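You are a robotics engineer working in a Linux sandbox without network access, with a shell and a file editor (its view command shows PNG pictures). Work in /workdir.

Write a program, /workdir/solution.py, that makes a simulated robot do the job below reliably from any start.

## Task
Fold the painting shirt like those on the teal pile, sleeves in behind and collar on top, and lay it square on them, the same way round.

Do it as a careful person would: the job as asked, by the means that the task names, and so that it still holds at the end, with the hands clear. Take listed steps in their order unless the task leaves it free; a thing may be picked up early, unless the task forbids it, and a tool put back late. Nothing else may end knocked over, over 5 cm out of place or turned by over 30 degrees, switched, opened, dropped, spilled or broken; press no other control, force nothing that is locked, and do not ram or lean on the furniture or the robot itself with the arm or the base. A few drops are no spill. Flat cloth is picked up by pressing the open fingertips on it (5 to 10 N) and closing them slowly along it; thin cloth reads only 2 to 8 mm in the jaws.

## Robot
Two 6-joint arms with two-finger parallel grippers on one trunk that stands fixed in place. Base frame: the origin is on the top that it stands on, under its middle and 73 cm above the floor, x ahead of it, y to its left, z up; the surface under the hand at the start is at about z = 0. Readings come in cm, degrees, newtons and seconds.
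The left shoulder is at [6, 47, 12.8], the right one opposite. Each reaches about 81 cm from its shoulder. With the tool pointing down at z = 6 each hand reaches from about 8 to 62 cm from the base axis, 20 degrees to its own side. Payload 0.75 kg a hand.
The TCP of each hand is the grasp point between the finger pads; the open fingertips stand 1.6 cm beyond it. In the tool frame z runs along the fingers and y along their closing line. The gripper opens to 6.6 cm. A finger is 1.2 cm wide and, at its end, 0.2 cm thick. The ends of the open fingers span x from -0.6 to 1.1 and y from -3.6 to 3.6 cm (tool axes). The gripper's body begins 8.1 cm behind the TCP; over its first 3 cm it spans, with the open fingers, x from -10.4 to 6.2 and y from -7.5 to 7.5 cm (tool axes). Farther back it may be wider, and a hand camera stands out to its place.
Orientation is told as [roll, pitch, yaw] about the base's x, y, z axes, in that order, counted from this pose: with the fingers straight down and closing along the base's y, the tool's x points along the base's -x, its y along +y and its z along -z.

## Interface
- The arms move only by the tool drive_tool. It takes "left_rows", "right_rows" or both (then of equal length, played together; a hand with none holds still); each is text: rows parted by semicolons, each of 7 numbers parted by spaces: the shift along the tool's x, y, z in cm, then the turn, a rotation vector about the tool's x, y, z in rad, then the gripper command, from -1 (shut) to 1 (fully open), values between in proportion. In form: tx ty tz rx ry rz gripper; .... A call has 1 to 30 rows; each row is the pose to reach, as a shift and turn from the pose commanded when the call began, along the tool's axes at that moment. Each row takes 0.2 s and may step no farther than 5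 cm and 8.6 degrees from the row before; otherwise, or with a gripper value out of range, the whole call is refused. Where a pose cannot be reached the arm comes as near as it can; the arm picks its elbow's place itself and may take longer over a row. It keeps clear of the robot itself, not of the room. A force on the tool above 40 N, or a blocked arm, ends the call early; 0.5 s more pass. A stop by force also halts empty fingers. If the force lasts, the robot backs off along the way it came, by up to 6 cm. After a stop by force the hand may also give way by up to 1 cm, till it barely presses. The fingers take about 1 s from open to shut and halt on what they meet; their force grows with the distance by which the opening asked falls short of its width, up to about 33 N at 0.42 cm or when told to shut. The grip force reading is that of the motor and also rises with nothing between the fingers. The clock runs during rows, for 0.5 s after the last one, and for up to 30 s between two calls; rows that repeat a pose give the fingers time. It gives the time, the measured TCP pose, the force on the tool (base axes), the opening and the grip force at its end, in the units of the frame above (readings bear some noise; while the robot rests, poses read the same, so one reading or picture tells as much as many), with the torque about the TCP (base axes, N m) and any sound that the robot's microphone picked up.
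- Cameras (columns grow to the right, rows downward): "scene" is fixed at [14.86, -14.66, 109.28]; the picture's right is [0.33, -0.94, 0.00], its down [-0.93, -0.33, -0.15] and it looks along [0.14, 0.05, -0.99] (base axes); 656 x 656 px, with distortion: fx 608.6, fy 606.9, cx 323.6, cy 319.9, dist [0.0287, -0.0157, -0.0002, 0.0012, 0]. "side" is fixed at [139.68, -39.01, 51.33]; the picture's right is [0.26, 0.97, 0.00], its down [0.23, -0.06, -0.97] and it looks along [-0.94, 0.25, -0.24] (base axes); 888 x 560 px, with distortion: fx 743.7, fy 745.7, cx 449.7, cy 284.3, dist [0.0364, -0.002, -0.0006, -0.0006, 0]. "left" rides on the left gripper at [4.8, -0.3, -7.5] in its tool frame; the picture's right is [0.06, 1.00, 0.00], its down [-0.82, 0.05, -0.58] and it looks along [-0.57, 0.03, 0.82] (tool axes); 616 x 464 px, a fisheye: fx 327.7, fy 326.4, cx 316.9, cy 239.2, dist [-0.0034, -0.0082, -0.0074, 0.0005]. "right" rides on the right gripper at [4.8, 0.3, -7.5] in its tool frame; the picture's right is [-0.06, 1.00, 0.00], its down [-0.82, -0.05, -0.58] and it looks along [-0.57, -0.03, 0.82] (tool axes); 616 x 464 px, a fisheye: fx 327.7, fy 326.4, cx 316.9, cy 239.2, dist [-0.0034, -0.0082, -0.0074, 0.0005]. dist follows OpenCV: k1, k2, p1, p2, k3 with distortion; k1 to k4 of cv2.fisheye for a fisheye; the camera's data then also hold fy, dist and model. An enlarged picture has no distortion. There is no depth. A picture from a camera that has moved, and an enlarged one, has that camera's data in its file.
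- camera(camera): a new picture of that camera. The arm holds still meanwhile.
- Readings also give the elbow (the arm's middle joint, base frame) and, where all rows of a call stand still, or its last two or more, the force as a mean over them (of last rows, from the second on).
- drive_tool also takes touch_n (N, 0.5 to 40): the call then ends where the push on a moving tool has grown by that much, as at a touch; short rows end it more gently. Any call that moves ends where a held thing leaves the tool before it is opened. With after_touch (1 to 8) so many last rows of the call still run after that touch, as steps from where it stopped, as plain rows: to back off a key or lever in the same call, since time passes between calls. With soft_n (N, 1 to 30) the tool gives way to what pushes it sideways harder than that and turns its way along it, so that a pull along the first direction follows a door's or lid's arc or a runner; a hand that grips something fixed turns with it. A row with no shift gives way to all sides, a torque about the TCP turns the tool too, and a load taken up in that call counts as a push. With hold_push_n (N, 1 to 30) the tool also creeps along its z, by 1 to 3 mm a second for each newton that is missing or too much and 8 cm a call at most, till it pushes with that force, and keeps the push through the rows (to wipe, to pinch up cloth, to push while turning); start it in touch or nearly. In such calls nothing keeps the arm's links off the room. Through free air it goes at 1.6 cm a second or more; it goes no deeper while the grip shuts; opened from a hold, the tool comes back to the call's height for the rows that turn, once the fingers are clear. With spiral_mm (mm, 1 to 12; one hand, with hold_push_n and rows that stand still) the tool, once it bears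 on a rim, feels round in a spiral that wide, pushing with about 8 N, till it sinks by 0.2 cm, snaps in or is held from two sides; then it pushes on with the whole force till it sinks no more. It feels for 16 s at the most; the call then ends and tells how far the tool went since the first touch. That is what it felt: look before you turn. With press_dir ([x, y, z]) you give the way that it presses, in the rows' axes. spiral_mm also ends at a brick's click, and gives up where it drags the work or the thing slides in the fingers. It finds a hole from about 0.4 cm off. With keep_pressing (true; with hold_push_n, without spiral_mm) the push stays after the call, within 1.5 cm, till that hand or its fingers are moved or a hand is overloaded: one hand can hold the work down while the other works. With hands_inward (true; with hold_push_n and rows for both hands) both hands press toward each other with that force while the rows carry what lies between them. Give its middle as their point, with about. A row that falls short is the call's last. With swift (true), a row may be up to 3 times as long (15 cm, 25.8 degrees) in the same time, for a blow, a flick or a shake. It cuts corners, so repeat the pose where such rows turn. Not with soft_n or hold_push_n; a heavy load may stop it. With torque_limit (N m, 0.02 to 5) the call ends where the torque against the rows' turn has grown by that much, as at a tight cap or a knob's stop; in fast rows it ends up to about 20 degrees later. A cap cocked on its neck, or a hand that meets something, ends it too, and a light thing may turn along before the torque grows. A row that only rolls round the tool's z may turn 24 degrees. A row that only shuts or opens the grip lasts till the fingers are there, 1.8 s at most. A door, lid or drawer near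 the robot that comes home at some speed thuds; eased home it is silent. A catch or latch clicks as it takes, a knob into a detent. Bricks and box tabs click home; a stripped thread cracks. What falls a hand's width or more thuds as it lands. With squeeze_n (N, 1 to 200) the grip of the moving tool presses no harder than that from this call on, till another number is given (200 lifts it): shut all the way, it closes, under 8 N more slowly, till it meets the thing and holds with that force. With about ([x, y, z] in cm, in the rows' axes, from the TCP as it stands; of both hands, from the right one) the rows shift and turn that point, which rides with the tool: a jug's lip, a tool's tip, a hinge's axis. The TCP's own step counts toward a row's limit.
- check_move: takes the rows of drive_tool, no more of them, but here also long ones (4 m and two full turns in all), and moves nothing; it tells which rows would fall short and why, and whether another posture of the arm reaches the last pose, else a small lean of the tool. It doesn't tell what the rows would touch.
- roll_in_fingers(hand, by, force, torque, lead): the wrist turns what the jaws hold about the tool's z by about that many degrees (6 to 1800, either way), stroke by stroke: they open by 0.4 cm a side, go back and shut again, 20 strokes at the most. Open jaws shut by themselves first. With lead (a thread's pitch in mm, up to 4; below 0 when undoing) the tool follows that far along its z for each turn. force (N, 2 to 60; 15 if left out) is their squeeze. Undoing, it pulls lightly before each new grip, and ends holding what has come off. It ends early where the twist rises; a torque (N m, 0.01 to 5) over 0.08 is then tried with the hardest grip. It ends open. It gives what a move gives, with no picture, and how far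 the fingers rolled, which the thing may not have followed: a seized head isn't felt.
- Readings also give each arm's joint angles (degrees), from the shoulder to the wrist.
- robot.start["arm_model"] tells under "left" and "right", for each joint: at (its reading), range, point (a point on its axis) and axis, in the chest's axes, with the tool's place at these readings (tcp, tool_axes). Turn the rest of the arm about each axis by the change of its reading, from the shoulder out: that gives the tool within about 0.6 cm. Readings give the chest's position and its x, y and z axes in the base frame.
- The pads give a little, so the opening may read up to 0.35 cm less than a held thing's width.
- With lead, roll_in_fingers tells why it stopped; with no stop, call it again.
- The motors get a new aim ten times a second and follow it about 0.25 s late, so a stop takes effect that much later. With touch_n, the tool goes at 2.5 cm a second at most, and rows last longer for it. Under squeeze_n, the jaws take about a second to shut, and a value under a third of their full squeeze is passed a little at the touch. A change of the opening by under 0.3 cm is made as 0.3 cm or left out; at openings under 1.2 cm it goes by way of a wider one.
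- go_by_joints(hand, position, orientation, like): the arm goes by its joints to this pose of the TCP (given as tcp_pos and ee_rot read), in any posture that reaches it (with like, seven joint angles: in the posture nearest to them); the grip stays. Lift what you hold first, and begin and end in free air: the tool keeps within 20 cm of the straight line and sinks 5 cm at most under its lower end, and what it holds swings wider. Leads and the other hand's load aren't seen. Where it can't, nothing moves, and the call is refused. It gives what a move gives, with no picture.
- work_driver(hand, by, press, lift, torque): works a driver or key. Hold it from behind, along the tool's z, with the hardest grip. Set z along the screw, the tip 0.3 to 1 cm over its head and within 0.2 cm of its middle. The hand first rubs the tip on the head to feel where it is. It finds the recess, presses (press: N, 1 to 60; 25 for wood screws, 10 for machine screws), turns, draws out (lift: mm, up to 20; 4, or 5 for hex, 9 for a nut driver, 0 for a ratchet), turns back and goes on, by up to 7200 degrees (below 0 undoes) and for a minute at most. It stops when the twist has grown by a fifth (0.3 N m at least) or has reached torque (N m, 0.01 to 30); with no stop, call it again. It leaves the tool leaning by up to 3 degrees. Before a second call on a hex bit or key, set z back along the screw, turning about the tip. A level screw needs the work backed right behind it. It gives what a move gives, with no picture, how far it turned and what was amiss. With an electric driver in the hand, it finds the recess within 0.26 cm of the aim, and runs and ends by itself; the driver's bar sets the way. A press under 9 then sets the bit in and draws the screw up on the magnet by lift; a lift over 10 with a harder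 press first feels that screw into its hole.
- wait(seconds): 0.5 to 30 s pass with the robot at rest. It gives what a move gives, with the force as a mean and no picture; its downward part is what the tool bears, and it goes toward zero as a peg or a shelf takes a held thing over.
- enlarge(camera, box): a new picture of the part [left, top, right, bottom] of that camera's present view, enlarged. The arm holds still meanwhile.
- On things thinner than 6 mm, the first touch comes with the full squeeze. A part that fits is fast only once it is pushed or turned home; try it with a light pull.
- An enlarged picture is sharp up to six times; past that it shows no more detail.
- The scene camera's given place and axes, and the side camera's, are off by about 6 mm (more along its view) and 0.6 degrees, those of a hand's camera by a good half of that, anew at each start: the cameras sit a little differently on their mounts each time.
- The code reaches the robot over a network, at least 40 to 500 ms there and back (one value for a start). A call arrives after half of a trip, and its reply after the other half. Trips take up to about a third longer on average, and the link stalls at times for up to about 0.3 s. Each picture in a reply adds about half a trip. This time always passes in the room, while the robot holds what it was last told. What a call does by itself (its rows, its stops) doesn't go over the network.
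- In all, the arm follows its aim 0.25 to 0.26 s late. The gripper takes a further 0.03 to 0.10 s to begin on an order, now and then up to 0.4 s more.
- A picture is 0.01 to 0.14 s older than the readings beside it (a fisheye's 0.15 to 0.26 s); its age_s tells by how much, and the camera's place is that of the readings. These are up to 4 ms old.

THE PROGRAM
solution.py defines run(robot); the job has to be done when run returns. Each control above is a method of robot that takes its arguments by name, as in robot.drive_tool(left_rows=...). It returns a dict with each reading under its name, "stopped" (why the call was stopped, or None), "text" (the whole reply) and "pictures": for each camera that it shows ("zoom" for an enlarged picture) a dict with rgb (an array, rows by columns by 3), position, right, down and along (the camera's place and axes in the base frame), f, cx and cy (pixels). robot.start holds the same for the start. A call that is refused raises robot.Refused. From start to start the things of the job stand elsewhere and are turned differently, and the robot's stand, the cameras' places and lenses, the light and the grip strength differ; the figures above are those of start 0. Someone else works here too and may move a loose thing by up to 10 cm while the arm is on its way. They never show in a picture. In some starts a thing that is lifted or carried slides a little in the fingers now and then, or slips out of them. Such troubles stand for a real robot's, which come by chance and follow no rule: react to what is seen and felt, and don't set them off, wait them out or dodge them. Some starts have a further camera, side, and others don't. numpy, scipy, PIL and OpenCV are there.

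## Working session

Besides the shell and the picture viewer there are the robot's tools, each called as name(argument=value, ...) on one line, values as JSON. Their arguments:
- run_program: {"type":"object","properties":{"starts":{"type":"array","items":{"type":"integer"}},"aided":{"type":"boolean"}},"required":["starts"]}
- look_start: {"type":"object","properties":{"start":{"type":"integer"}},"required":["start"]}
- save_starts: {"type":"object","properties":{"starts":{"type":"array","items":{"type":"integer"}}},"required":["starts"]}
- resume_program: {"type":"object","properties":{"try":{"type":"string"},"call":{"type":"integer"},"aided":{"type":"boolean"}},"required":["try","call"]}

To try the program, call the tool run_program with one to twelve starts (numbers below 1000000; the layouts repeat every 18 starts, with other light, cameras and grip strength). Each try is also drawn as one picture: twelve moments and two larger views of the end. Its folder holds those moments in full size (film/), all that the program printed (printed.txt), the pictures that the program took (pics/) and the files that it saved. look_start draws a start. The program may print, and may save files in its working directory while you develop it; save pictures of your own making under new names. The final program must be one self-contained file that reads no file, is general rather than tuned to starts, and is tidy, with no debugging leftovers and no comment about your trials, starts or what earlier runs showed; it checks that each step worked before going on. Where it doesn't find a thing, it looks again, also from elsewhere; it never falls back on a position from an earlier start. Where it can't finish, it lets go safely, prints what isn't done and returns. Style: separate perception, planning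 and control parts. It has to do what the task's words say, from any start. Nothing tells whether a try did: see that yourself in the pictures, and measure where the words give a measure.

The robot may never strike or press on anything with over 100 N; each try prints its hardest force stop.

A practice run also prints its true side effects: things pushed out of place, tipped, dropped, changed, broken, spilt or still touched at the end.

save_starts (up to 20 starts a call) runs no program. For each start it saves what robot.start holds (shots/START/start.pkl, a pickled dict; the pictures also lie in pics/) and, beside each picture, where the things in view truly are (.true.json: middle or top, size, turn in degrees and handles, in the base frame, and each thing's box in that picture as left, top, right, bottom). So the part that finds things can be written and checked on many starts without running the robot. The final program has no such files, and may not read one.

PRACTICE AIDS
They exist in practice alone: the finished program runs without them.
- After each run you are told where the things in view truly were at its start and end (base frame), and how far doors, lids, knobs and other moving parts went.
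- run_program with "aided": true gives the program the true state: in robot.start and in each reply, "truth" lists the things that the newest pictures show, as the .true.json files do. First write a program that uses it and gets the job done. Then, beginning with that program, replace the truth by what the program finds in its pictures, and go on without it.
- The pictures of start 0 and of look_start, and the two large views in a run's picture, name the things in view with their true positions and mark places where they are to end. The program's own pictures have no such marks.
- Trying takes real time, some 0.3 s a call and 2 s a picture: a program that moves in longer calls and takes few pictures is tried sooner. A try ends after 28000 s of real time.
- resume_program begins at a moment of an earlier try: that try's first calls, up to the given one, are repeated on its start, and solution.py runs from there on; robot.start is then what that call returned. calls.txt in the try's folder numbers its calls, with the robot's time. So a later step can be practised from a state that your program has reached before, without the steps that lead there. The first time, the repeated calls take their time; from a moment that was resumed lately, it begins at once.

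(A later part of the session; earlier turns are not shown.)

```bash
cd /workdir; sed -n 262,305p dev/s2_see.py; cat dev/s3_control.py
```

```text
    return best


def whole_flower(view, place):
    return sample(view.seen, place.points([(PILE_FLOWER + x, y) for x in (-3, 3) for y in (-3, 3)])).min() > 0.5


def pile_moved(view, pile):
    """Whether the view shows bare table where the pile was, or a stretch of cloth that is neither pile nor shirt."""
    footprint = (outside(pile, PILE_HALF - 3.0, GRID) == 0.0) & view.seen
    shirt = view.shirt(pile)
    stray = view.cloth & (outside(pile, PILE_HALF, GRID) > 3.5) & (True if shirt is None else ~grown(shirt, 1.0))
    return area(footprint & ~view.cloth) > 15.0 or area(grown(stray, -0.5)) > 20.0


def resampled(line, distances):
    walked = np.concatenate([[0.0], np.cumsum(np.linalg.norm(np.diff(line, axis=0), axis=1))])
    return np.column_stack([np.interp(distances, walked, line[:, k]) for k in (0, 1)])


@dataclass
class Neckline:
    """The collar on the cloth's outline; the place's heading points from it into the shirt."""
    place: Place
    misfit: float
    edge: np.ndarray

    def shoulder(self, side, along):
        """The point so far along the edge from the collar's middle, and the way out of the cloth there."""
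        root = self.place.points(resampled(HALF_SHIRT, [8.0])[0] * [1, side])
        index = np.argmin(np.linalg.norm(self.edge - root, axis=1)) - int(round(side * (along - 8.0) / CELL))
        before, point, after = (self.edge[(index + step) % len(self.edge)] for step in (-7, 0, 7))
        return point, direction(bearing(after - before) - 90.0)

    def reach(self, side):
        """The farthest that the outline is still where the open shirt's shoulder is, and runs as that does."""
        for along in np.arange(17.0, 8.0, -0.5):
            point, out = self.shoulder(side, along)
            drop = side * wrapped(bearing(resampled(HALF_SHIRT, [along])[0] * [1, side]) - bearing(self.place.local(point)))
            if drop < 14.0 and abs(wrapped(bearing(out) - self.place.heading - 160.0 * side)) < 33.0:
                return along
        return 8.0


# ---------------------------------------------------------------------------
# Control: arm geometry
# ---------------------------------------------------------------------------

SHOULDER = {hand: np.array([6.0, 47.0 * SIDE[hand], 12.8]) for hand in HANDS}
TOOL_DOWN = np.diag([-1.0, 1.0, -1.0])
WRIST_TO_TCP = 20.0
WRIST_REACH = 57.0
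WRIST_ROLL = 163.0
FINGERTIP = 1.6
FULL_OPENING = 6.6
ARM_LENGTH = 60.6
COLUMN_CLEARANCE = 19.0
LONGEST_ROW = 4.9
PARKED = {"left": (29.0, 56.0, 31.0), "right": (30.0, -48.0, 28.0)}
EXTRA_LEANS = np.array([(x, y) for x in range(-90, 91, 2) for y in range(-90, 91, 2) if np.hypot(x, y) <= 90], float)


@dataclass
class Pose:
    position: np.ndarray
    axes: np.ndarray

    def shifted(self, shift):
        return Pose(self.position + np.asarray(shift, float), self.axes)

    def toward(self, other, share):
        turn = Rotation.from_matrix(self.axes.T @ other.axes).as_rotvec()
        return Pose(self.position + share * (other.position - self.position),
                    self.axes @ turn_matrix(share * turn))

    def angle_to(self, other):
        return np.degrees(Rotation.from_matrix(self.axes.T @ other.axes).magnitude())

    @property
    def tip(self):
        return self.position + FINGERTIP * self.axes[:, 2]

    @property
    def yaw(self):
        """The turn about the vertical that remains once the lean is taken out."""
        upright = Rotation.align_vectors([[0, 0, -1.0]], [self.axes[:, 2]])[0].as_matrix() @ self.axes
        return bearing(-upright[:2, 0])

    @property
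    def lean(self):
        return np.degrees(np.arccos(np.clip(-self.axes[2, 2], -1.0, 1.0))) * unit(self.axes[:2, 2])


def outward(hand, point):
    return unit(np.asarray(point, float)[:2] - SHOULDER[hand][:2])


def tool_pose(tip, yaw, lean=(0.0, 0.0)):
    """The pose with the fingertips at tip, closing across yaw, and pointing lean degrees off straight down."""
    axes = turn_matrix(np.radians([lean[1], -lean[0], 0.0])) @ turn_matrix([0, 0, np.radians(yaw)]) @ TOOL_DOWN
    return Pose(np.asarray(tip, float) - FINGERTIP * axes[:, 2], axes)


def pointing(leans):
    """The direction of the fingers for each lean."""
    angle = np.radians(np.linalg.norm(leans, axis=-1, keepdims=True))
    return np.concatenate([np.radians(leans) * np.sinc(angle / np.pi), -np.cos(angle)], axis=-1)


def within_reach(hand, tip, fingers, spare=0.0):
    """For each finger direction, whether the wrist is neither too far out, too near the robot nor bent too far."""
    wrist = np.asarray(tip, float) - (WRIST_TO_TCP + FINGERTIP) * fingers
    arm = wrist - SHOULDER[hand]
    length, span = np.linalg.norm(arm, axis=1), np.linalg.norm(arm[:, :2], axis=1)
    aside = SIDE[hand] * wrist[:, 1]
    clear = wrist[:, 0] > 17.8 - 0.25 * aside
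    slope = np.arctan2(span, arm[:, 2]) + np.arccos(np.minimum(length / ARM_LENGTH, 1.0))
    bend = np.sin(slope) * np.sum(arm[:, :2] * fingers[:, :2], axis=1) / span + np.cos(slope) * fingers[:, 2]
    body = np.asarray(tip, float) - 11.0 * fingers - SHOULDER[hand]
    clear &= np.linalg.norm(body[:, :2], axis=1) > COLUMN_CLEARANCE
    return clear & (length > 16.0) & (length < WRIST_REACH - spare) & (bend > np.cos(np.radians(118.0)))


def leaning_pose(hand, tip, yaw, lean=(0.0, 0.0), level=False):
    """tool_pose with the least further lean that the arm needs, or None; level keeps the fingertips equally high."""
    way = bearing(outward(hand, tip))
    yaw = way + np.clip(yaw - way if abs(yaw - way) < 215.0 else wrapped(yaw - way), -WRIST_ROLL, WRIST_ROLL)
    leans = np.asarray(lean, float) + EXTRA_LEANS
    cost = np.linalg.norm(EXTRA_LEANS, axis=1)
    if level:
        askew = np.abs(leans @ direction(yaw + 90.0))
        cost = np.where((askew < 12.0) & (np.linalg.norm(leans, axis=1) < 52.0), cost + 6.0 * askew, np.inf)
    cost[~within_reach(hand, tip, pointing(leans))] = np.inf
    best = np.argmin(cost)
    return tool_pose(tip, yaw, leans[best]) if np.isfinite(cost[best]) else None


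def hand_pose(hand, tip, yaw, lean=(0.0, 0.0), level=False):
    pose = leaning_pose(hand, tip, yaw, lean, level)
    if pose is None:
        raise Setback(f"the {hand} hand can't reach {np.round(tip, 1)}")
    return pose


def arm_joints(hand, pose):
    """How far the shoulder and the elbow are bent, and how far out the wrist is."""
    arm = pose.position - WRIST_TO_TCP * pose.axes[:, 2] - SHOULDER[hand]
    half, span = np.arccos(min(np.linalg.norm(arm) / ARM_LENGTH, 1.0)), np.linalg.norm(arm[:2])
    return np.degrees([np.arctan2(span, arm[2]) - half, 2.0 * half]), span


@dataclass(frozen=True)
class Slack:
    """Friction holds the shoulder and the elbow back while they lift, so the command has to lead the hand."""
    lifting: tuple = (0.0, 0.0)
    lead: tuple = (0.0, 0.0, 0.0)

    def after(self, hand, last, pose):
        (bends, span), radial = arm_joints(hand, pose), at_height(outward(hand, pose.position), 0.0)
        lifting = np.clip(self.lifting + (arm_joints(hand, last)[0] - bends) / 0.8, 0.0, 1.0)
        lags = np.radians([0.0156 * span - 0.6, -0.15] + lifting * [0.0414 * span + 0.6, 1.1])
        elbow = SHOULDER[hand] + ARM_LENGTH / 2 * np.dot(direction(bends[0]), [[0.0, 0.0, 1.0], radial])
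        change = np.cross(np.cross(radial, [0.0, 0.0, 1.0]), lags @ (pose.position - [SHOULDER[hand], elbow])) - self.lead
        room = max(LONGEST_ROW - np.linalg.norm(pose.position - last.position), 0.0)
        return Slack(lifting, self.lead + unit(change) * min(np.linalg.norm(change), room))


def jaw_yaw(hand, point, closing, near=None):
    """The yaw, nearest to near or to the arm's own direction, at which the jaws close along the given line."""
    near = bearing(outward(hand, point)) if near is None else near
    return near + wrapped(bearing(closing) + 90.0 - near, 180.0)


# ---------------------------------------------------------------------------
# Control: motion
# ---------------------------------------------------------------------------

class Arms:
    """Moves the hands along paths given in the base frame."""

    ROWS_PER_CALL = 30
    TURN_PER_ROW = 8.0
    LOOK_HEIGHT = 4.5
    RETRY_TILTS = (0.0, 7.0, -6.0)

    def __init__(self, robot):
        self.robot = robot
        self.reading = robot.start if "time" in robot.start else robot.wait(seconds=0.5)
        self.offset = {hand: np.zeros(3) for hand in HANDS}
        self.aim = {hand: self.pose(hand) for hand in HANDS}
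        self.slack = {hand: Slack() for hand in HANDS}
        self.jaws = {hand: self.opening(hand) if self.opening(hand) > 1.5 else 0.0 for hand in HANDS}

    def pose(self, hand):
        turn = Rotation.from_euler("xyz", self.reading[f"{hand}_ee_rot"], degrees=True)
        return Pose(self.reading[f"{hand}_tcp_pos"] - self.offset[hand], turn.as_matrix() @ TOOL_DOWN)

    def register(self, hand, shift):
        """Notes by how much this hand's readings are off from the top view, where it now works."""
        self.aim[hand] = self.aim[hand].shifted(self.offset[hand] - at_height(shift, 0.0))
        self.offset[hand] = at_height(shift, 0.0)

    def reachable(self, hand, pose):
        """The pose itself, or the same fingertips with the lean that the arm needs."""
        tip = pose.tip + self.offset[hand]
        if within_reach(hand, tip, pose.axes[None, :, 2], spare=-1.5)[0]:
            return pose
        leaning = leaning_pose(hand, tip, pose.yaw, pose.lean)
        return pose if leaning is None else leaning.shifted(-self.offset[hand])

    def opening(self, hand):
        return self.reading[f"{hand}_opening"]

    def drive(self, steps, **options):
        """One call with a list of (pose, jaw opening) for each hand; returns how many of the rows were run."""
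        rows, slacks = {}, {}
        for hand, sequence in steps.items():
            last, slack = self.aim[hand], self.slack[hand]
            start, numbers, slacks[hand] = last.shifted(slack.lead), [], []
            for pose, jaws in sequence:
                slack, last = slack if "hold_push_n" in options else slack.after(hand, last, pose), pose
                slacks[hand].append(slack)
                numbers.append((*start.axes.T @ (pose.position + slack.lead - start.position),
                                *Rotation.from_matrix(start.axes.T @ pose.axes).as_rotvec(),
                                2.0 * jaws / FULL_OPENING - 1.0))
            rows[f"{hand}_rows"] = "; ".join(" ".join(f"{value:.4f}" for value in row) for row in numbers)
        self.reading = self.robot.drive_tool(**rows, **options)
        short = re.search(r"(\w+) hand out of reach.*?row (\d+)", self.reading["text"])
        done = int(short[2]) if short else len(next(iter(steps.values())))
        for hand, sequence in steps.items():
            (self.aim[hand], self.jaws[hand]), self.slack[hand] = sequence[done - 1], slacks[hand][done - 1]
            if self.reading["stopped"] or (short and short[1] == hand):
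                self.aim[hand], self.slack[hand] = self.pose(hand), Slack()
        return done

    def subdivided(self, stops, step):
        """The stops, each a pose for every hand, with as many more between them as rows of that length need."""
        last, rows = self.aim, []
        for stop in stops:
            count = int(np.ceil(max(max(np.linalg.norm(pose.position - last[hand].position) / step,
                                        last[hand].angle_to(pose) / self.TURN_PER_ROW, 1.0)
                                    for hand, pose in stop.items()) - 1e-6))
            rows += [{hand: last[hand].toward(pose, (k + 1) / count) for hand, pose in stop.items()}
                     for k in range(count)]
            last = stop
        return rows

    def follow(self, paths, step=4.0, jaws=None, **options):
        """Runs through equally long lists of poses, one list a hand, at about step cm a row."""
        stops = self.subdivided([dict(zip(paths, poses)) for poses in zip(*paths.values())], step)
        stops = [{hand: self.reachable(hand, pose) for hand, pose in stop.items()} for stop in stops]
        shortfalls = 0
        while stops:
            stops = self.subdivided(stops, min(step + 1.5, LONGEST_ROW))
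            rows = stops[:self.ROWS_PER_CALL]
            done = self.drive({hand: [(row[hand], self.jaws[hand] if jaws is None else jaws) for row in rows]
                               for hand in paths}, **options)
            shortfalls += done < len(rows)
            if self.reading["stopped"] or shortfalls > 6:
                raise Setback(self.reading["stopped"] or "the way is out of reach")
            stops = stops[done:]

    def move(self, poses, **options):
        self.follow({hand: [pose] for hand, pose in poses.items()}, **options)

    def set_jaws(self, hands, opening, rows=1, **options):
        self.drive({hand: [(self.aim[hand], self.jaws[hand] + (opening - self.jaws[hand]) * (k + 1) / rows)
                           for k in range(rows)] for hand in hands}, **options)

    def settle(self, poses):
        """Takes out what the soft joints leave of the way, sideways; returns the poses to ask for."""
        return {hand: pose.shifted(0.8 * (pose.position - self.pose(hand).position) * [1, 1, 0])
                for hand, pose in poses.items()}

    def arrive(self, paths, **options):
        """Follows the paths and then makes up for what the hands have fallen short by."""
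        self.follow(paths, **options)
        self.move(self.settle({hand: path[-1] for hand, path in paths.items()}))

    def carry(self, paths, **options):
        """Takes cloth along the paths; if a hand loses it, both go back the way they came."""
        paths = {hand: [self.aim[hand]] + path for hand, path in paths.items()}
        try:
            self.arrive({hand: path[1:] for hand, path in paths.items()}, **options)
            self.check_grips(paths)
        except Setback as setback:
            passed = np.argmin(sum(np.linalg.norm([pose.position - self.aim[hand].position for pose in path], axis=1)
                                   for hand, path in paths.items()))
            self.follow({hand: path[passed:0:-1] + [path[0].shifted([0, 0, 1.0])] for hand, path in paths.items()},
                        **options)
            raise Missed(str(setback)) from setback

    def press(self, steps, push):
        """Runs the steps while the hands press straight down."""
        down = unit(sum(self.aim[hand].axes.T @ [0.0, 0.0, -1.0] for hand in steps))
        return self.drive(steps, hold_push_n=push, press_dir=down.tolist())

    def take_hold(self, hand, pinch, push=8.0):
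        """Presses the open fingertips on the cloth and shuts them along it; returns where they took hold."""
        sweep = at_height(-pinch.out * pinch.opening / 2, 0.0)
        self.press({hand: [(self.aim[hand], pinch.opening)] * 8}, push)
        grip = Pose(self.pose(hand).position + sweep, pinch.pose.axes)
        done = self.press({hand: [(self.aim[hand].shifted(share * sweep), pinch.opening * (1 - share))
                                  for share in (0.25, 0.5, 0.75, 1.0)]}, push)
        if done < 4 or self.reading["stopped"]:
            self.set_jaws([hand], 0.0, 2)
        else:
            self.aim[hand] = self.aim[hand].shifted([0, 0, self.pose(hand).position[2] - self.aim[hand].position[2]])
        return grip

    def pinch(self, pinches, least):
        """Takes hold with each hand, anew with the jaws tilted while they hold less than that much cloth."""
        grips = {}
        for tilt in self.RETRY_TILTS:
            rest = {hand: pinch.tilted(tilt) for hand, pinch in pinches.items() if hand not in grips}
            poses = {hand: pinch.pose for hand, pinch in rest.items()}
            self.move({hand: pose.shifted([0, 0, 3.0]) for hand, pose in poses.items()}, step=1.5,
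                      jaws=max(pinch.opening for pinch in rest.values()))
            self.move({hand: pose.shifted([0, 0, 1.8]) for hand, pose in self.settle(poses).items()}, step=1.5)
            for hand, pinch in rest.items():
                grip = self.take_hold(hand, pinch)
                if self.holds(hand) and self.opening(hand) > least:
                    grips[hand] = grip
                else:
                    self.drive({hand: [(self.aim[hand].shifted(at_height(pinch.out * opening / 2, 0.3)), opening)
                                       for opening in (1.5, 3.0)]})
            if len(grips) == len(pinches):
                return grips
        raise Missed("the jaws took too little cloth")

    def slide(self, paths, jaws=1.5, push=4.0):
        """Presses the fingertips on the cloth at the paths' first poses and takes it along them."""
        self.hover({hand: path[0] for hand, path in paths.items()}, 1.2, jaws)
        self.set_jaws(paths, jaws, 6, hold_push_n=push)
        self.drive({hand: [(pose.shifted([0, 0, 1.2]), jaws) for pose in path[1:]] for hand, path in paths.items()},
                   hold_push_n=push)
        self.move({hand: self.aim[hand].shifted([0, 0, 8.0]) for hand in paths}, step=2.5)

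    def stroke(self, paths, jaws=5.0, push=1.5):
        """Draws the fingertips lightly over the cloth along the paths."""
        self.hover({hand: path[0] for hand, path in paths.items()}, 1.2, jaws)
        self.press({hand: [(self.aim[hand], jaws)] * 6 for hand in paths}, push)
        self.press({hand: [(pose.shifted([0, 0, 1.2]), jaws) for pose in path[1:]] for hand, path in paths.items()}, push)
        self.move({hand: self.aim[hand].shifted([0, 0, 8.0]) for hand in paths}, step=2.5)

    def feel_table(self, hand, pose):
        """The height at which the readings have the fingertips when these touch the table, or None if it isn't there."""
        self.hover({hand: pose}, 1.8 - pose.tip[2])
        self.press({hand: [(self.aim[hand], FULL_OPENING)] * 9}, 3.0)
        height = self.pose(hand).tip[2]
        self.move({hand: pose.shifted([0, 0, 11.0])})
        return height if -0.3 < height < 1.5 else None

    def holds(self, hand):
        return self.jaws[hand] == 0.0 and 0.07 < self.opening(hand) < 2.0

    def check_grips(self, hands):
        for hand in hands:
            if not self.holds(hand):
                raise Setback(f"the cloth has slipped out of the {hand} hand")

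    def release(self, strokes, opening=2.2, rise=8.0):
        """Opens the jaws, strokes the pinched edge flat along the given shifts and lifts the hands."""
        self.set_jaws(strokes, opening, 2)
        self.follow({hand: [hand_pose(hand, self.aim[hand].tip + at_height(stroke, up), self.aim[hand].yaw,
                                      self.aim[hand].lean) for up in (0.3, rise)]
                     for hand, stroke in strokes.items()}, step=2.0)

    def release_edge(self, hands, out):
        """Opens the jaws outward, so that the cloth stays where the inner fingertips have it, and lifts the hands."""
        self.drive({hand: [(self.aim[hand].shifted(at_height(out * opening / 2, 0.0)), opening)
                           for opening in (1.5, 3.0)] for hand in hands})
        self.follow({hand: [self.aim[hand].shifted(at_height(1.5 * out, up)) for up in (0.5, 9.0)] for hand in hands},
                    step=2.0)

    def go(self, hand, pose):
        """Goes by the joints through free air, which also makes the commanded pose a known one again."""
        self.register(hand, (0.0, 0.0))
        turn = Rotation.from_matrix(pose.axes @ TOOL_DOWN).as_euler("xyz", degrees=True)
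        way = bearing(outward(hand, pose.position))
        posture = [-SIDE[hand] * way, 0.0, 0.0, 90.0, 0.0, 70.0, SIDE[hand] * wrapped(pose.yaw - way)]
        try:
            self.reading = self.robot.go_by_joints(hand=hand, position=pose.position.tolist(),
                                                   orientation=turn.tolist(), like=[float(a) for a in posture])
        except self.robot.Refused as refusal:
            raise Setback(str(refusal)) from refusal
        self.aim[hand], self.slack[hand] = self.pose(hand) if self.reading["stopped"] else pose, Slack()

    def hover(self, poses, height, jaws=FULL_OPENING):
        """Brings the hands over the poses, well apart at first, and down to that height above them."""
        middle = np.mean([pose.tip for pose in poses.values()], axis=0)
        for hand, pose in sorted(poses.items(), key=lambda item: item[1].tip[0]):
            aside = np.clip(13.0 - np.linalg.norm(pose.tip - middle), 0.0, 6.0) * (len(poses) - 1) * SIDE[hand]
            self.go(hand, hand_pose(hand, pose.tip + [0.0, aside, 14.0], pose.yaw, pose.lean))
        self.follow({hand: [pose.shifted([0, 0, height + 5.0]), pose.shifted([0, 0, height])]
                     for hand, pose in poses.items()}, step=3.0, jaws=jaws)

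    def park(self, hands=HANDS):
        """Takes the hands out of the way; first the one that is farther out, as the other would run into it."""
        for hand in sorted(hands, key=lambda hand: -self.aim[hand].position[0]):
            pose = hand_pose(hand, PARKED[hand], 0.0)
            if np.linalg.norm(self.aim[hand].position - pose.position) > 0.1:
                self.go(hand, pose)
```

```bash
cd /workdir; cat dev/s4_plan.py
```

```text
# ---------------------------------------------------------------------------
# Planning: sliding the pile
# ---------------------------------------------------------------------------

PUSH_LEANS = (20.0, 28.0, 12.0, 6.0)
PUSH_HEIGHT = 0.8
PUSH_CLEARANCE = 0.5
PUSH_RUN_UP = 3.0
FRICTION_RADIUS = 8.6
DOCK_FARTHEST = 41.5
AXLE = 6.0
ROBOT_FEET = ((np.zeros(2), 4.5), *((SHOULDER[hand][:2], 11.5) for hand in HANDS))


@dataclass(frozen=True)
class Push:
    """An arc along which two fingertips can slide the pile without losing it; way is counted from its heading."""
    start: Place
    way: float
    length: float
    turn: float

    @classmethod
    def between(cls, start, end):
        chord, turn = end.origin - start.origin, wrapped(end.heading - start.heading)
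        return cls(start, bearing(chord) - start.heading - turn / 2,
                   max(np.linalg.norm(chord) / np.sinc(turn / 360.0), 1e-3), turn)

    def place(self, share=1.0):
        turn = share * self.turn
        chord = share * self.length * np.sinc(turn / 360.0) * direction(self.start.heading + self.way + turn / 2)
        return Place(self.start.origin + chord, self.start.heading + turn)

    def first_part(self):
        """As much of the push as can be made without a look."""
        share = 1.0 if self.length < 32.0 else 1.0 - 20.0 / self.length
        return Push(self.start, self.way, share * self.length, share * self.turn)

    @property
    def slant(self):
        return wrapped(self.way, 90.0)

    @property
    def face(self):
        """Half the depth and half the width of the pile as seen by the fingers."""
        return PILE_HALF if round((self.way - self.slant) / 90.0) % 2 == 0 else PILE_HALF[::-1]

    @property
    def contact(self):
        """Where the line of the needed force meets the pushed side, to the left of its middle."""
        lever = -np.radians(self.turn) / self.length * FRICTION_RADIUS ** 2
        return lever / np.cos(np.radians(self.slant)) - self.face[0] * np.tan(np.radians(self.slant))

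    @property
    def cost(self):
        """Pushes on the rounded fold or on the collar end tend to shift the shirts against each other."""
        end = {0: 10.0, 2: 30.0}.get(round((self.way - self.slant) / 90.0) % 4, 0.0)
        return 15.0 + self.length + 0.06 * self.slant ** 2 + 0.15 * self.contact ** 2 + end

    def fingers(self, share, back=0.0):
        """The point between the fingertips, and the way they push."""
        place, limit = self.place(share), self.face[1] - 5.2
        facing = Place(place.origin, place.heading + self.way - self.slant)
        return facing.point(-self.face[0] - 0.8 - back, np.clip(self.contact, -limit, limit)), facing.heading

    def stages(self):
        return [(0.0, PUSH_RUN_UP)] + [(share, 0.0) for share in np.linspace(0, 1, 7)] + [(1.0, PUSH_RUN_UP)]

    def steady(self):
        return abs(self.slant) < 21.0 and abs(self.contact) < self.face[1] - 4.0

    def pusher(self):
        """The hand and the lean with which the whole push is within reach, or None."""
        stages = [self.fingers(share, back) for share, back in self.stages()[::2]]
        for lean in PUSH_LEANS:
            for hand in HANDS:
                if all(within_reach(hand, at_height(tip, PUSH_HEIGHT), pointing(lean * direction(way)[None]))[0]
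                       and (lean < 25.0 or motor_leads(hand, tip, way)) for tip, way in stages):
                    return hand, lean
        return None

    def path(self):
        hand, lean = self.pusher()
        stages = [self.fingers(share, back) for share, back in self.stages()]
        tip, middle = stages[4]
        yaw = middle if all(motor_leads(hand, *stage) for stage in stages[::2]) else middle + 180.0
        natural = bearing(outward(hand, tip))
        yaw = natural + wrapped(yaw - natural)
        return hand, [hand_pose(hand, at_height(tip, PUSH_HEIGHT), yaw + way - middle, lean * direction(way))
                      for tip, way in stages]

    def clear(self, bounds, cloth):
        for share, back in self.stages():
            place, (tip, _) = self.place(share), self.fingers(share, back)
            if np.any(place.origin > np.maximum(bounds, self.start.origin + 0.01)):
                return False
            if any(outside(place, PILE_HALF, foot) < min(radius + 1.0, outside(self.start, PILE_HALF, foot) - 0.3)
                   for foot, radius in ROBOT_FEET):
                return False
            if len(cloth) and (np.linalg.norm(cloth - tip, axis=1).min() < 5.0
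                               or (share > 0.3 and outside(place, PILE_HALF, cloth).min() < 1.0)):
                return False
        return self.pusher() is not None


def motor_leads(hand, tip, way):
    """Whether the wrist rolls far enough to turn the gripper's motor that way, where a lean lifts it."""
    return abs(wrapped(way - bearing(outward(hand, tip)))) < WRIST_ROLL - 5.0


def plan_pushes(start, goals, bounds, cloth=(), most=3):
    """The cheapest few pushes that take the pile to one of the goals (place, cost), or None.

    bounds limits the x and y of its middle, so that it stays on the table; cloth holds points to keep off.
    """
    fringe = [(0.0, [])]
    for count in range(most):
        options = []
        for cost, pushes in fringe:
            for goal, extra in goals:
                last = Push.between(pushes[-1].place() if pushes else start, goal)
                if last.steady():
                    options.append((cost + last.cost + extra, pushes + [last]))
        for _, pushes in sorted(options, key=lambda option: option[0]):
            if all(push.clear(bounds, cloth) for push in pushes[::-1]):
                return pushes
        lengths = np.arange(3.0, 28.0, 2.0 + 2.0 * count)
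        fringe = [(cost + push.cost, pushes + [push])
                  for cost, pushes in fringe if not pushes or pushes[-1].clear(bounds, cloth)
                  for way in (0.0, 90.0, 180.0, 270.0) for bend in np.linspace(-4.8, 4.8, 9 - 4 * min(count, 1))
                  for length in lengths
                  for push in [Push(pushes[-1].place() if pushes else start, way, length, bend * length)]
                  if push.steady() and count + 1 < most]
    return None


def docked(pile, packet, spare=0.0):
    """Whether the pile lies ahead of the packet so that this one can be pinched and drawn onto it."""
    corners = pile.local(packet.place.points(packet.half * [[1.0, 0.7], [1.0, -0.7]]))
    reach = np.linalg.norm(pile.point(8.8, -6.5) - SHOULDER["right"][:2])
    return (4.2 + spare < -PILE_HALF[0] - corners[:, 0].max() < 16.0 - spare
            and abs(corners[:, 1].mean()) < 5.5 - 2.0 * spare and abs(wrapped(pile.heading - packet.place.heading)) < 20.0
            and pile.origin[0] < DOCK_FARTHEST + 2.0 - spare and reach < 70.0 - 2.0 * spare)


def dock_goals(packet):
    axle, heading = packet.place.point(-AXLE), packet.place.heading
    goals = [(Place(axle + (AXLE + packet.half[0] + gap + PILE_HALF[0]) * direction(heading + swing), heading + swing + skew),
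              0.6 * abs(swing + skew + 4.0) + abs(skew + 4.0) + 1.5 * abs(gap - 6.5))
             for gap in (6.0, 7.0, 8.5) for swing in np.arange(-12.0, 13.0, 4.0) for skew in (-7.0, -4.0, 0.0)]
    return [(place, cost + 3.0 * max(place.origin[0] - DOCK_FARTHEST + 2.5, 0.0))
            for place, cost in goals if docked(place, packet, 1.2)]


def goals_near(place, shift=1.5, turn=7.0):
    return [(Place(place.origin + [x * shift, y * shift], place.heading + k * turn), 4.0 * (abs(x) + abs(y) + abs(k)))
            for x in (-1, 0, 1) for y in (-1, 0, 1) for k in (-1, 0, 1)]


# ---------------------------------------------------------------------------
# Planning: pinches and the ways that the cloth is taken along
# ---------------------------------------------------------------------------

OTHER = {"left": "right", "right": "left"}
LAY_REACH = 14.0
LAY_SLACK = 1.0
CUFF_LINE = 9.8
HEM_GRIP = 40.0
HEM_LINE = 10.5
HEM_STROKE = 1.5
HALF_FOLD_LINE = 24.4
COLLAR_SLANT = 25.0
COLLAR_INSIDE = (3.6, 2.8)
COLLAR_ARC = 0.42
COLLAR_WIDEN = 0.3
TOWED = Place(np.array([12.0, -17.5]), 30.0)
TOW_LAG = 12.0
CLIMB_LAG = np.array([1.2, 0.5])

# The hands' x, z, forward lean and slack: the hem swings out and is drawn back over the table, face down.
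LIFT = ((36.0, 20.0, 0.0, 0.0), (40.0, 38.0, 10.0, 0.0), (44.0, 46.0, 25.0, 0.0))
SWING = ((52.0, 41.0, 50.0, 0.0), (56.0, 39.0, 85.0, 0.0), (56.0, 35.0, 80.0, 0.0), (46.0, 31.0, 80.0, 0.0),
         (36.0, 20.0, 65.0, 0.0))
LANDING = ((28.0, 11.0, 35.0, 0.0), (24.0, 7.5, 20.0, 0.4), (20.5, 3.5, 10.0, 0.9), (18.5, 1.3, 5.0, 1.0),
           (13.3, 1.0, 0.0, 0.0))

# Where the point between the hands is, and how far they have turned about it.
HALF_TURN = ((35.0, 4.0, 42.0, 50.0), (31.0, 8.0, 34.0, 105.0), (31.0, 5.0, 12.0, 105.0), (31.0, -3.0, 1.5, 105.0))

# How far the grips are past the pile's middle, and their height.
CLIMB = ((-14.0, 6.5), (-9.0, 7.8), (0.0, 7.8), (5.0, 6.8))


@dataclass
class Pinch:
    """A pinch of an edge: one fingertip stays on the cloth at spot, and the other sweeps the edge toward it."""
    pose: Pose
    spot: np.ndarray
    out: np.ndarray
    opening: float

    def tilted(self, angle):
        """The same pinch with the sweeping fingertip lower."""
        return Pinch(tool_pose(self.pose.tip, self.pose.yaw, self.pose.lean - angle * self.out),
                     self.spot, self.out, self.opening)


def edge_pinch(hand, edge, out, inside, opening, lean=(0.0, 0.0), near=None, z=0.0):
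    out = unit(out)
    spot = np.asarray(edge, float) - inside * out
    middle = spot + out * opening / 2
    shut = hand_pose(hand, at_height(spot, z), jaw_yaw(hand, middle, out, near), lean, level=True)
    return Pinch(hand_pose(hand, at_height(middle, z), shut.yaw, shut.lean, level=True), spot, out, opening)


def lean_apart(hand, distance):
    """The lean that keeps two grippers clear of each other whose fingertips are so far apart."""
    return np.array([0.0, -SIDE[hand]]) * np.clip(2.6 * (26.5 - distance), 0.0, 32.0)


def pair_pinches(edges):
    """A pinch for each hand at the two edges (point, way out), the left hand's first."""
    apart = np.linalg.norm(edges[0][0] - edges[1][0]) - 2.0
    return {hand: edge_pinch(hand, point, out, 2.7, 4.6, lean_apart(hand, apart), near=-75.0 * SIDE[hand])
            for hand, (point, out) in zip(HANDS, edges)}


def shoulder_pinches(neckline, reaches):
    """A pinch for each hand on the shoulders, so far along them, and where on the open shirt's edge that is."""
    reaches = {side: min(along, LAY_REACH) for side, along in reaches.items()}
    sides = sorted(reaches, key=lambda side: -neckline.shoulder(side, reaches[side])[0][1])
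    return (pair_pinches([neckline.shoulder(side, reaches[side]) for side in sides]),
            {hand: resampled(HALF_SHIRT, [reaches[side]])[0] - [4.6, 0.5] for hand, side in zip(HANDS, sides)})


def tip_pinches(mask, skip):
    """Pinches of two tips that are far apart, passing over so many of the best pairs, and the hold between them."""
    tips = outer_tips(mask, np.zeros(2))
    pairs = sorted(((left, right) for left in tips for right in tips if left[0][1] > right[0][1] + 14.0),
                   key=lambda pair: -np.linalg.norm(pair[0][0] - pair[1][0]))
    pinches = first_feasible(pair_pinches, [(pair,) for pair in pairs[skip:] + pairs[:skip]])
    half = np.clip(np.linalg.norm(pinches["left"].spot - pinches["right"].spot) / 2, 7.0, 20.0)
    return pinches, {hand: np.array([0.0, half]) for hand in HANDS}


def lay_paths(holds, middle, stages):
    """The stages as poses of the hands that hold the shoulders; a little slack lets the sleeves land outward."""
    apart = holds["left"][1] + holds["right"][1]
    most = np.clip((apart - 15.0) / 2, 0.0, 4.0 * LAY_SLACK)
    return {hand: [hand_pose(hand, [x + ahead * (z < 15.0), middle + SIDE[hand] * (out - most * slack), z], -90.0 * SIDE[hand],
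                             lean_apart(hand, apart - 2 * most * slack) + [lean, 0.0])
                   for x, z, lean, slack in stages]
            for hand, (ahead, out) in holds.items()}


def half_turn_paths(holds):
    """Sets the shoulders down turned so far that each hand will next take the other one."""
    half = (holds["left"][1] + holds["right"][1]) / 2
    return {hand: [hand_pose(hand, at_height([x, y] + SIDE[hand] * half * direction(90.0 - turn), z),
                             -90.0 * SIDE[hand] - turn, -SIDE[hand] * 10.0 * direction(90.0 - turn))
                   for x, y, z, turn in HALF_TURN] for hand in HANDS}


def drag_plan(tip, out, end):
    """The hand, the pinch and the path that drag the cloth by a tip to the given end."""
    def by(hand):
        goal = np.array([end[0], SIDE[hand] * max(SIDE[hand] * end[1], -16.0)])
        if np.linalg.norm(tip - SHOULDER[hand][:2]) > (60.0 if hand == "right" else 68.0):
            raise Setback(f"the {hand} hand can't reach the shirt")
        pinch, way = edge_pinch(hand, tip, out, 3.0, 5.0), unit(goal - tip)
        yaw = pinch.pose.yaw + np.clip(wrapped(bearing(way) - bearing(out)), -60.0, 60.0)
        side = np.array([goal[0], tip[1] + 0.55 * (goal[1] - tip[1])])
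        return hand, pinch, [hand_pose(hand, at_height(pinch.spot, 6.0), pinch.pose.yaw, pinch.pose.lean)] + [
            hand_pose(hand, at_height(point, z), yaw) for point, z in ((side, 7.0), (goal - 2.0 * way, 5.0), (goal, 1.5))]

    return first_feasible(by, [("right",), ("left",)])


def draw_apart_plan(mask, skip):
    """Drags a heap by a tip toward the side with more room, which brings out the shoulders."""
    side = -1.0 if GRID[mask][:, 1].mean() > -8.0 else 1.0
    tips = outer_tips(mask, np.array([0.1, 0.33 * side]))
    return first_feasible(drag_plan, [(tip, out, (28.0, 12.0 if side > 0 else np.clip(tip[1] - 20.0, -32.0, -19.0)))
                                      for tip, out in tips[skip:] + tips[:skip]])


def shift_plan(mask, shift):
    """Drags the cloth by a leading tip so that it moves by about that much."""
    return first_feasible(drag_plan, [(tip, out, np.clip(tip + shift + 4.0 * unit(shift), (17.0, -32.0), (44.0, 22.0)))
                                      for tip, out in outer_tips(mask, 3.0 * unit(shift))])


def trailing_paths(place):
    """Both hands slide the body away from the collar, which draws out what is tucked under there."""
    return {hand: [hand_pose(hand, at_height(place.point(ahead, SIDE[hand] * 12.5), 0.3), -55.0 * SIDE[hand])
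                   for ahead in np.arange(24.0, 33.1, 1.5)] for hand in HANDS}


def brush_paths(place):
    """Both hands stroke from the middle of the back outward, which turns out sleeves that lie on it."""
    return {hand: [hand_pose(hand, at_height(place.point(11.0, SIDE[hand] * out), 0.6), place.heading - 90.0 * SIDE[hand],
                             [0.0, -30.0 * SIDE[hand]] @ place.axes) for out in np.arange(5.5, 22.0, 1.0)]
            for hand in HANDS}


def working_place(own, aside):
    """Where the shirt should lie to have its own side folded: shifted toward the hand that has to reach across."""
    return Place(np.array([5.8, -SIDE[own] * aside]), 0.0)


def folding_place(own):
    """Where the shirt is pulled by the side that is held; the second side's pull leaves the collar in the middle."""
    return working_place(own, 3.0) if own == "left" else Place(np.array([5.8, 0.0]), 4.0)


def slide_paths(spread, goal, folded):
    """Two fingertips pressed on the leading side, near its ends, take the shirt to the goal."""
    place = spread.place
    far = "left" if goal.point(25.0)[1] > place.point(25.0)[1] else "right"
    side = SIDE[far]
    out = -0.5 if side in folded else min(spread.side(side, 36.0), HEM[1]) - 2.2
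    spots = {far: (36.0, side * out), OTHER[far]: (7.5, side * 7.2)}
    length = max(np.linalg.norm(goal.points(spot) - place.points(spot)) for spot in spots.values())
    stages = [Place(place.origin + share * (goal.origin - place.origin),
                    place.heading + share * (goal.heading - place.heading))
              for share in np.linspace(0.0, 1.0, 2 + int(length / 1.5))]
    paths = {}
    for hand, spot in spots.items():
        ends = [hand_pose(hand, at_height(end.points(spot), 0.3), bearing(outward(hand, goal.points(spot))))
                for end in (place, goal)]
        lean = max((end.lean for end in ends), key=np.linalg.norm)
        paths[hand] = [hand_pose(hand, at_height(stage.points(spot), 0.3), ends[1].yaw, lean) for stage in stages]
    return paths


def first_feasible(plan, choices):
    """The plan for the first of the choices that the arms can carry out."""
    for choice in choices:
        try:
            return plan(*choice)
        except Setback:
            continue
    raise Setback("the cloth is out of reach")


def side_pinches(spread, own):
    """The own hand takes the cuff; the other reaches across for the side, near the hem."""
    side, place = SIDE[own], spread.place
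    grip = min(HEM_GRIP, spread.hem(12.0 * side) - 2.4)

    def across(ahead, slant):
        edge = place.point(ahead, side * spread.side(side, ahead))
        return edge_pinch(OTHER[own], edge, direction(place.heading + side * slant), 2.4, 4.6, z=0.2)

    return {own: edge_pinch(own, place.points(spread.cuff(side)), [-0.1, side] @ place.axes, 2.2, 4.6),
            OTHER[own]: first_feasible(across, [(grip - short, slant) for short in (0.0, 3.0)
                                                for slant in (118.0, 130.0, 140.0)])}


def pull_paths(place, goal, grips):
    """Lifts what is held a little and pulls the shirt by it from place to goal."""
    return {hand: [hand_pose(hand, at_height(where.points(place.local(grip.tip[:2])), 2.0), grip.yaw, grip.lean)
                   for where in (place, goal)] for hand, grip in grips.items()}


def side_fold_paths(place, own, grips):
    """Arcs that turn the side that is held over its fold line."""
    side, paths = SIDE[own], {}
    for hand, grip in grips.items():
        ahead, out = place.local(grip.tip[:2])
        line, rest, trail = (CUFF_LINE, 1.6, 22.0) if hand == own else (HEM_LINE, 2.0, 0.0)
        radius = side * out - line
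        height = radius + 1.0 if hand != own else 0.9 * radius
        paths[hand] = [hand_pose(hand, at_height(place.point(ahead, side * (line + radius * np.cos(np.pi * share))),
                                                 height * np.sin(np.pi * share) + rest * share),
                                 grip.yaw, grip.lean + [0.0, -side * trail * share] @ place.axes)
                       for share in (0.2, 0.33, 0.5, 0.67, 0.8, 0.92, 1.0)]
    return paths


def collar_pinches(strip):
    """Pinches of the strip's two corners at the collar end, each through the body and the side that lies on it."""
    pinches = {}
    for hand in HANDS:
        side = SIDE[hand]
        aside = side * (strip.side(side, 6.0) - COLLAR_INSIDE[1])
        spot = strip.place.point(strip.top(aside) + COLLAR_INSIDE[0], aside)
        yaw = strip.place.heading - side * (90.0 + COLLAR_SLANT)
        pinches[hand] = edge_pinch(hand, spot, direction(yaw - 90.0 * side), 0.0, 5.2, 26.0 * direction(yaw), near=yaw)
    return pinches


def half_fold_paths(strip, grips):
    """Arcs that take the collar past the hem; the jaws end as the mirror image of how they began."""
    paths = {}
    for hand, grip in grips.items():
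        (ahead, out), side = strip.place.local(grip.tip[:2]), SIDE[hand]
        span, paths[hand] = 2.0 * (HALF_FOLD_LINE - ahead), []
        for share in (0.06, 0.2, 0.35, 0.5, 0.65, 0.8, 0.92, 1.0):
            tip = strip.place.point(ahead + span * share, out + side * COLLAR_WIDEN * share)
            height = 2.3 * share + COLLAR_ARC * span * max(np.sin(np.pi * share), 0.0) ** 0.8
            yaw = grip.yaw + 2.0 * COLLAR_SLANT * side * share
            paths[hand].append(hand_pose(hand, at_height(tip, height), yaw, 30.0 * direction(yaw)))
    return paths


def towed(packet):
    place = packet.place
    return np.all(np.less(Place(place.point(-AXLE), place.heading).differs(TOWED), (7.0, 15.0)))


def tow_pinch(packet):
    place = packet.place
    return edge_pinch("right", place.point(packet.half[0]), direction(place.heading), 2.6, 5.0,
                      near=wrapped(place.heading - 280.0) + 30.0).tilted(5.0)


def tow_path(packet, grip):
    """Takes the packet by its fold, like a cart by its shaft, round to the place behind the dock."""
    place, heading = packet.place, wrapped(packet.place.heading - 280.0) + 280.0
    start = place.point(-AXLE)
    corner = place.point(-AXLE + np.clip(start[0] - 31.0, 0.0, 16.0))
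    course = heading + wrapped(bearing(TOWED.origin - corner) - heading, 180.0)
    if np.linalg.norm(TOWED.origin - corner) < 5.0:
        course = heading
    final = TOWED.heading + 360.0 + np.clip(0.3 * (TOWED.heading + 360.0 - course), -TOW_LAG, TOW_LAG)
    shaft = place.local(grip.tip[:2]) + [AXLE, 0.0]
    stops = [(start, heading)]
    for axle, first, last in ((corner, heading, course), (TOWED.origin, course, final)):
        stops += [(axle, way) for way in np.linspace(first, last, 2 + int(abs(last - first) / 10))]
    return [hand_pose("right", at_height(Place(axle, way).points(shaft), 1.8), grip.yaw + way - heading)
            for axle, way in stops], direction(final)


def surface(pile, point):
    """How high the table or the pile is under the point."""
    return PILE_TOP * np.clip(1.0 - outside(pile, PILE_HALF, point) / 4.0, 0.0, 1.0)


def corner_pinches(packet, pile):
    """Pinches near both ends of the fold; the left jaws close askew, so that their wrist can lean away from the robot."""
    place, pinches = packet.place, {}
    for hand, way, lean in (("left", np.clip(12.0, place.heading - 25.0, place.heading), 20.0), ("right", place.heading, -28.0)):
        edge = place.point(packet.half[0], SIDE[hand] * (packet.half[1] - 2.8))
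        pinches[hand] = edge_pinch(hand, edge, direction(way), 2.6, 5.0, lean * direction(way - 90.0) - 7.0 * direction(way),
                                   near=way - 90.0, z=surface(pile, edge))
    return pinches


def climb_paths(packet, grips, pile):
    """Up over the pile's collar end and along it, till the packet's middle is over the pile's."""
    reached = max(pile.local(grip.tip[:2])[0] for grip in grips.values())
    paths = {}
    for hand, grip in grips.items():
        ahead, aside = packet.place.local(grip.tip[:2]) + CLIMB_LAG
        yaw = grip.yaw + wrapped(pile.heading - packet.place.heading)
        stages = [stage for stage in CLIMB if stage[0] > reached + 1.0] + [(ahead, PILE_TOP + 1.3)]
        paths[hand] = [hand_pose(hand, grip.tip + [0.0, 0.0, 1.8], grip.yaw, grip.lean)] + [
            hand_pose(hand, at_height(pile.point(past, aside), z), yaw, [0.0, -20.0 * SIDE[hand]] @ pile.axes)
            for past, z in stages]
    return paths


def viewing_pose(hand, target):
    """A pose from which the hand's camera looks down on the target past the fingers, widest along x if it can."""
    choices = [(np.hypot(x, y) + 0.3 * turn - 1.6 * distance, -SIDE[hand] * (90.0 - turn), (x, y), distance)
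               for x in range(-36, 37, 9) for y in range(-36, 37, 9) for turn in (0, 30, 60, 90)
               for distance in (54.0, 46.0, 38.0)]
    for _, yaw, lean, distance in sorted(choices):
        axes = tool_pose([0, 0, 0], yaw, lean).axes
        sight = axes @ [-np.sin(np.radians(8.0)), 0.0, np.cos(np.radians(8.0))]
        tip = at_height(target, 0.0) - distance * sight + axes @ [-4.8, 0.0, 7.5 + FINGERTIP]
        if tip[0] > 14.0 and abs(tip[1]) < 58.0 and within_reach(hand, tip + [-1.0, 0.0, 0.5], axes[None, :, 2])[0]:
            return tool_pose(tip, yaw, lean)
    return None
```

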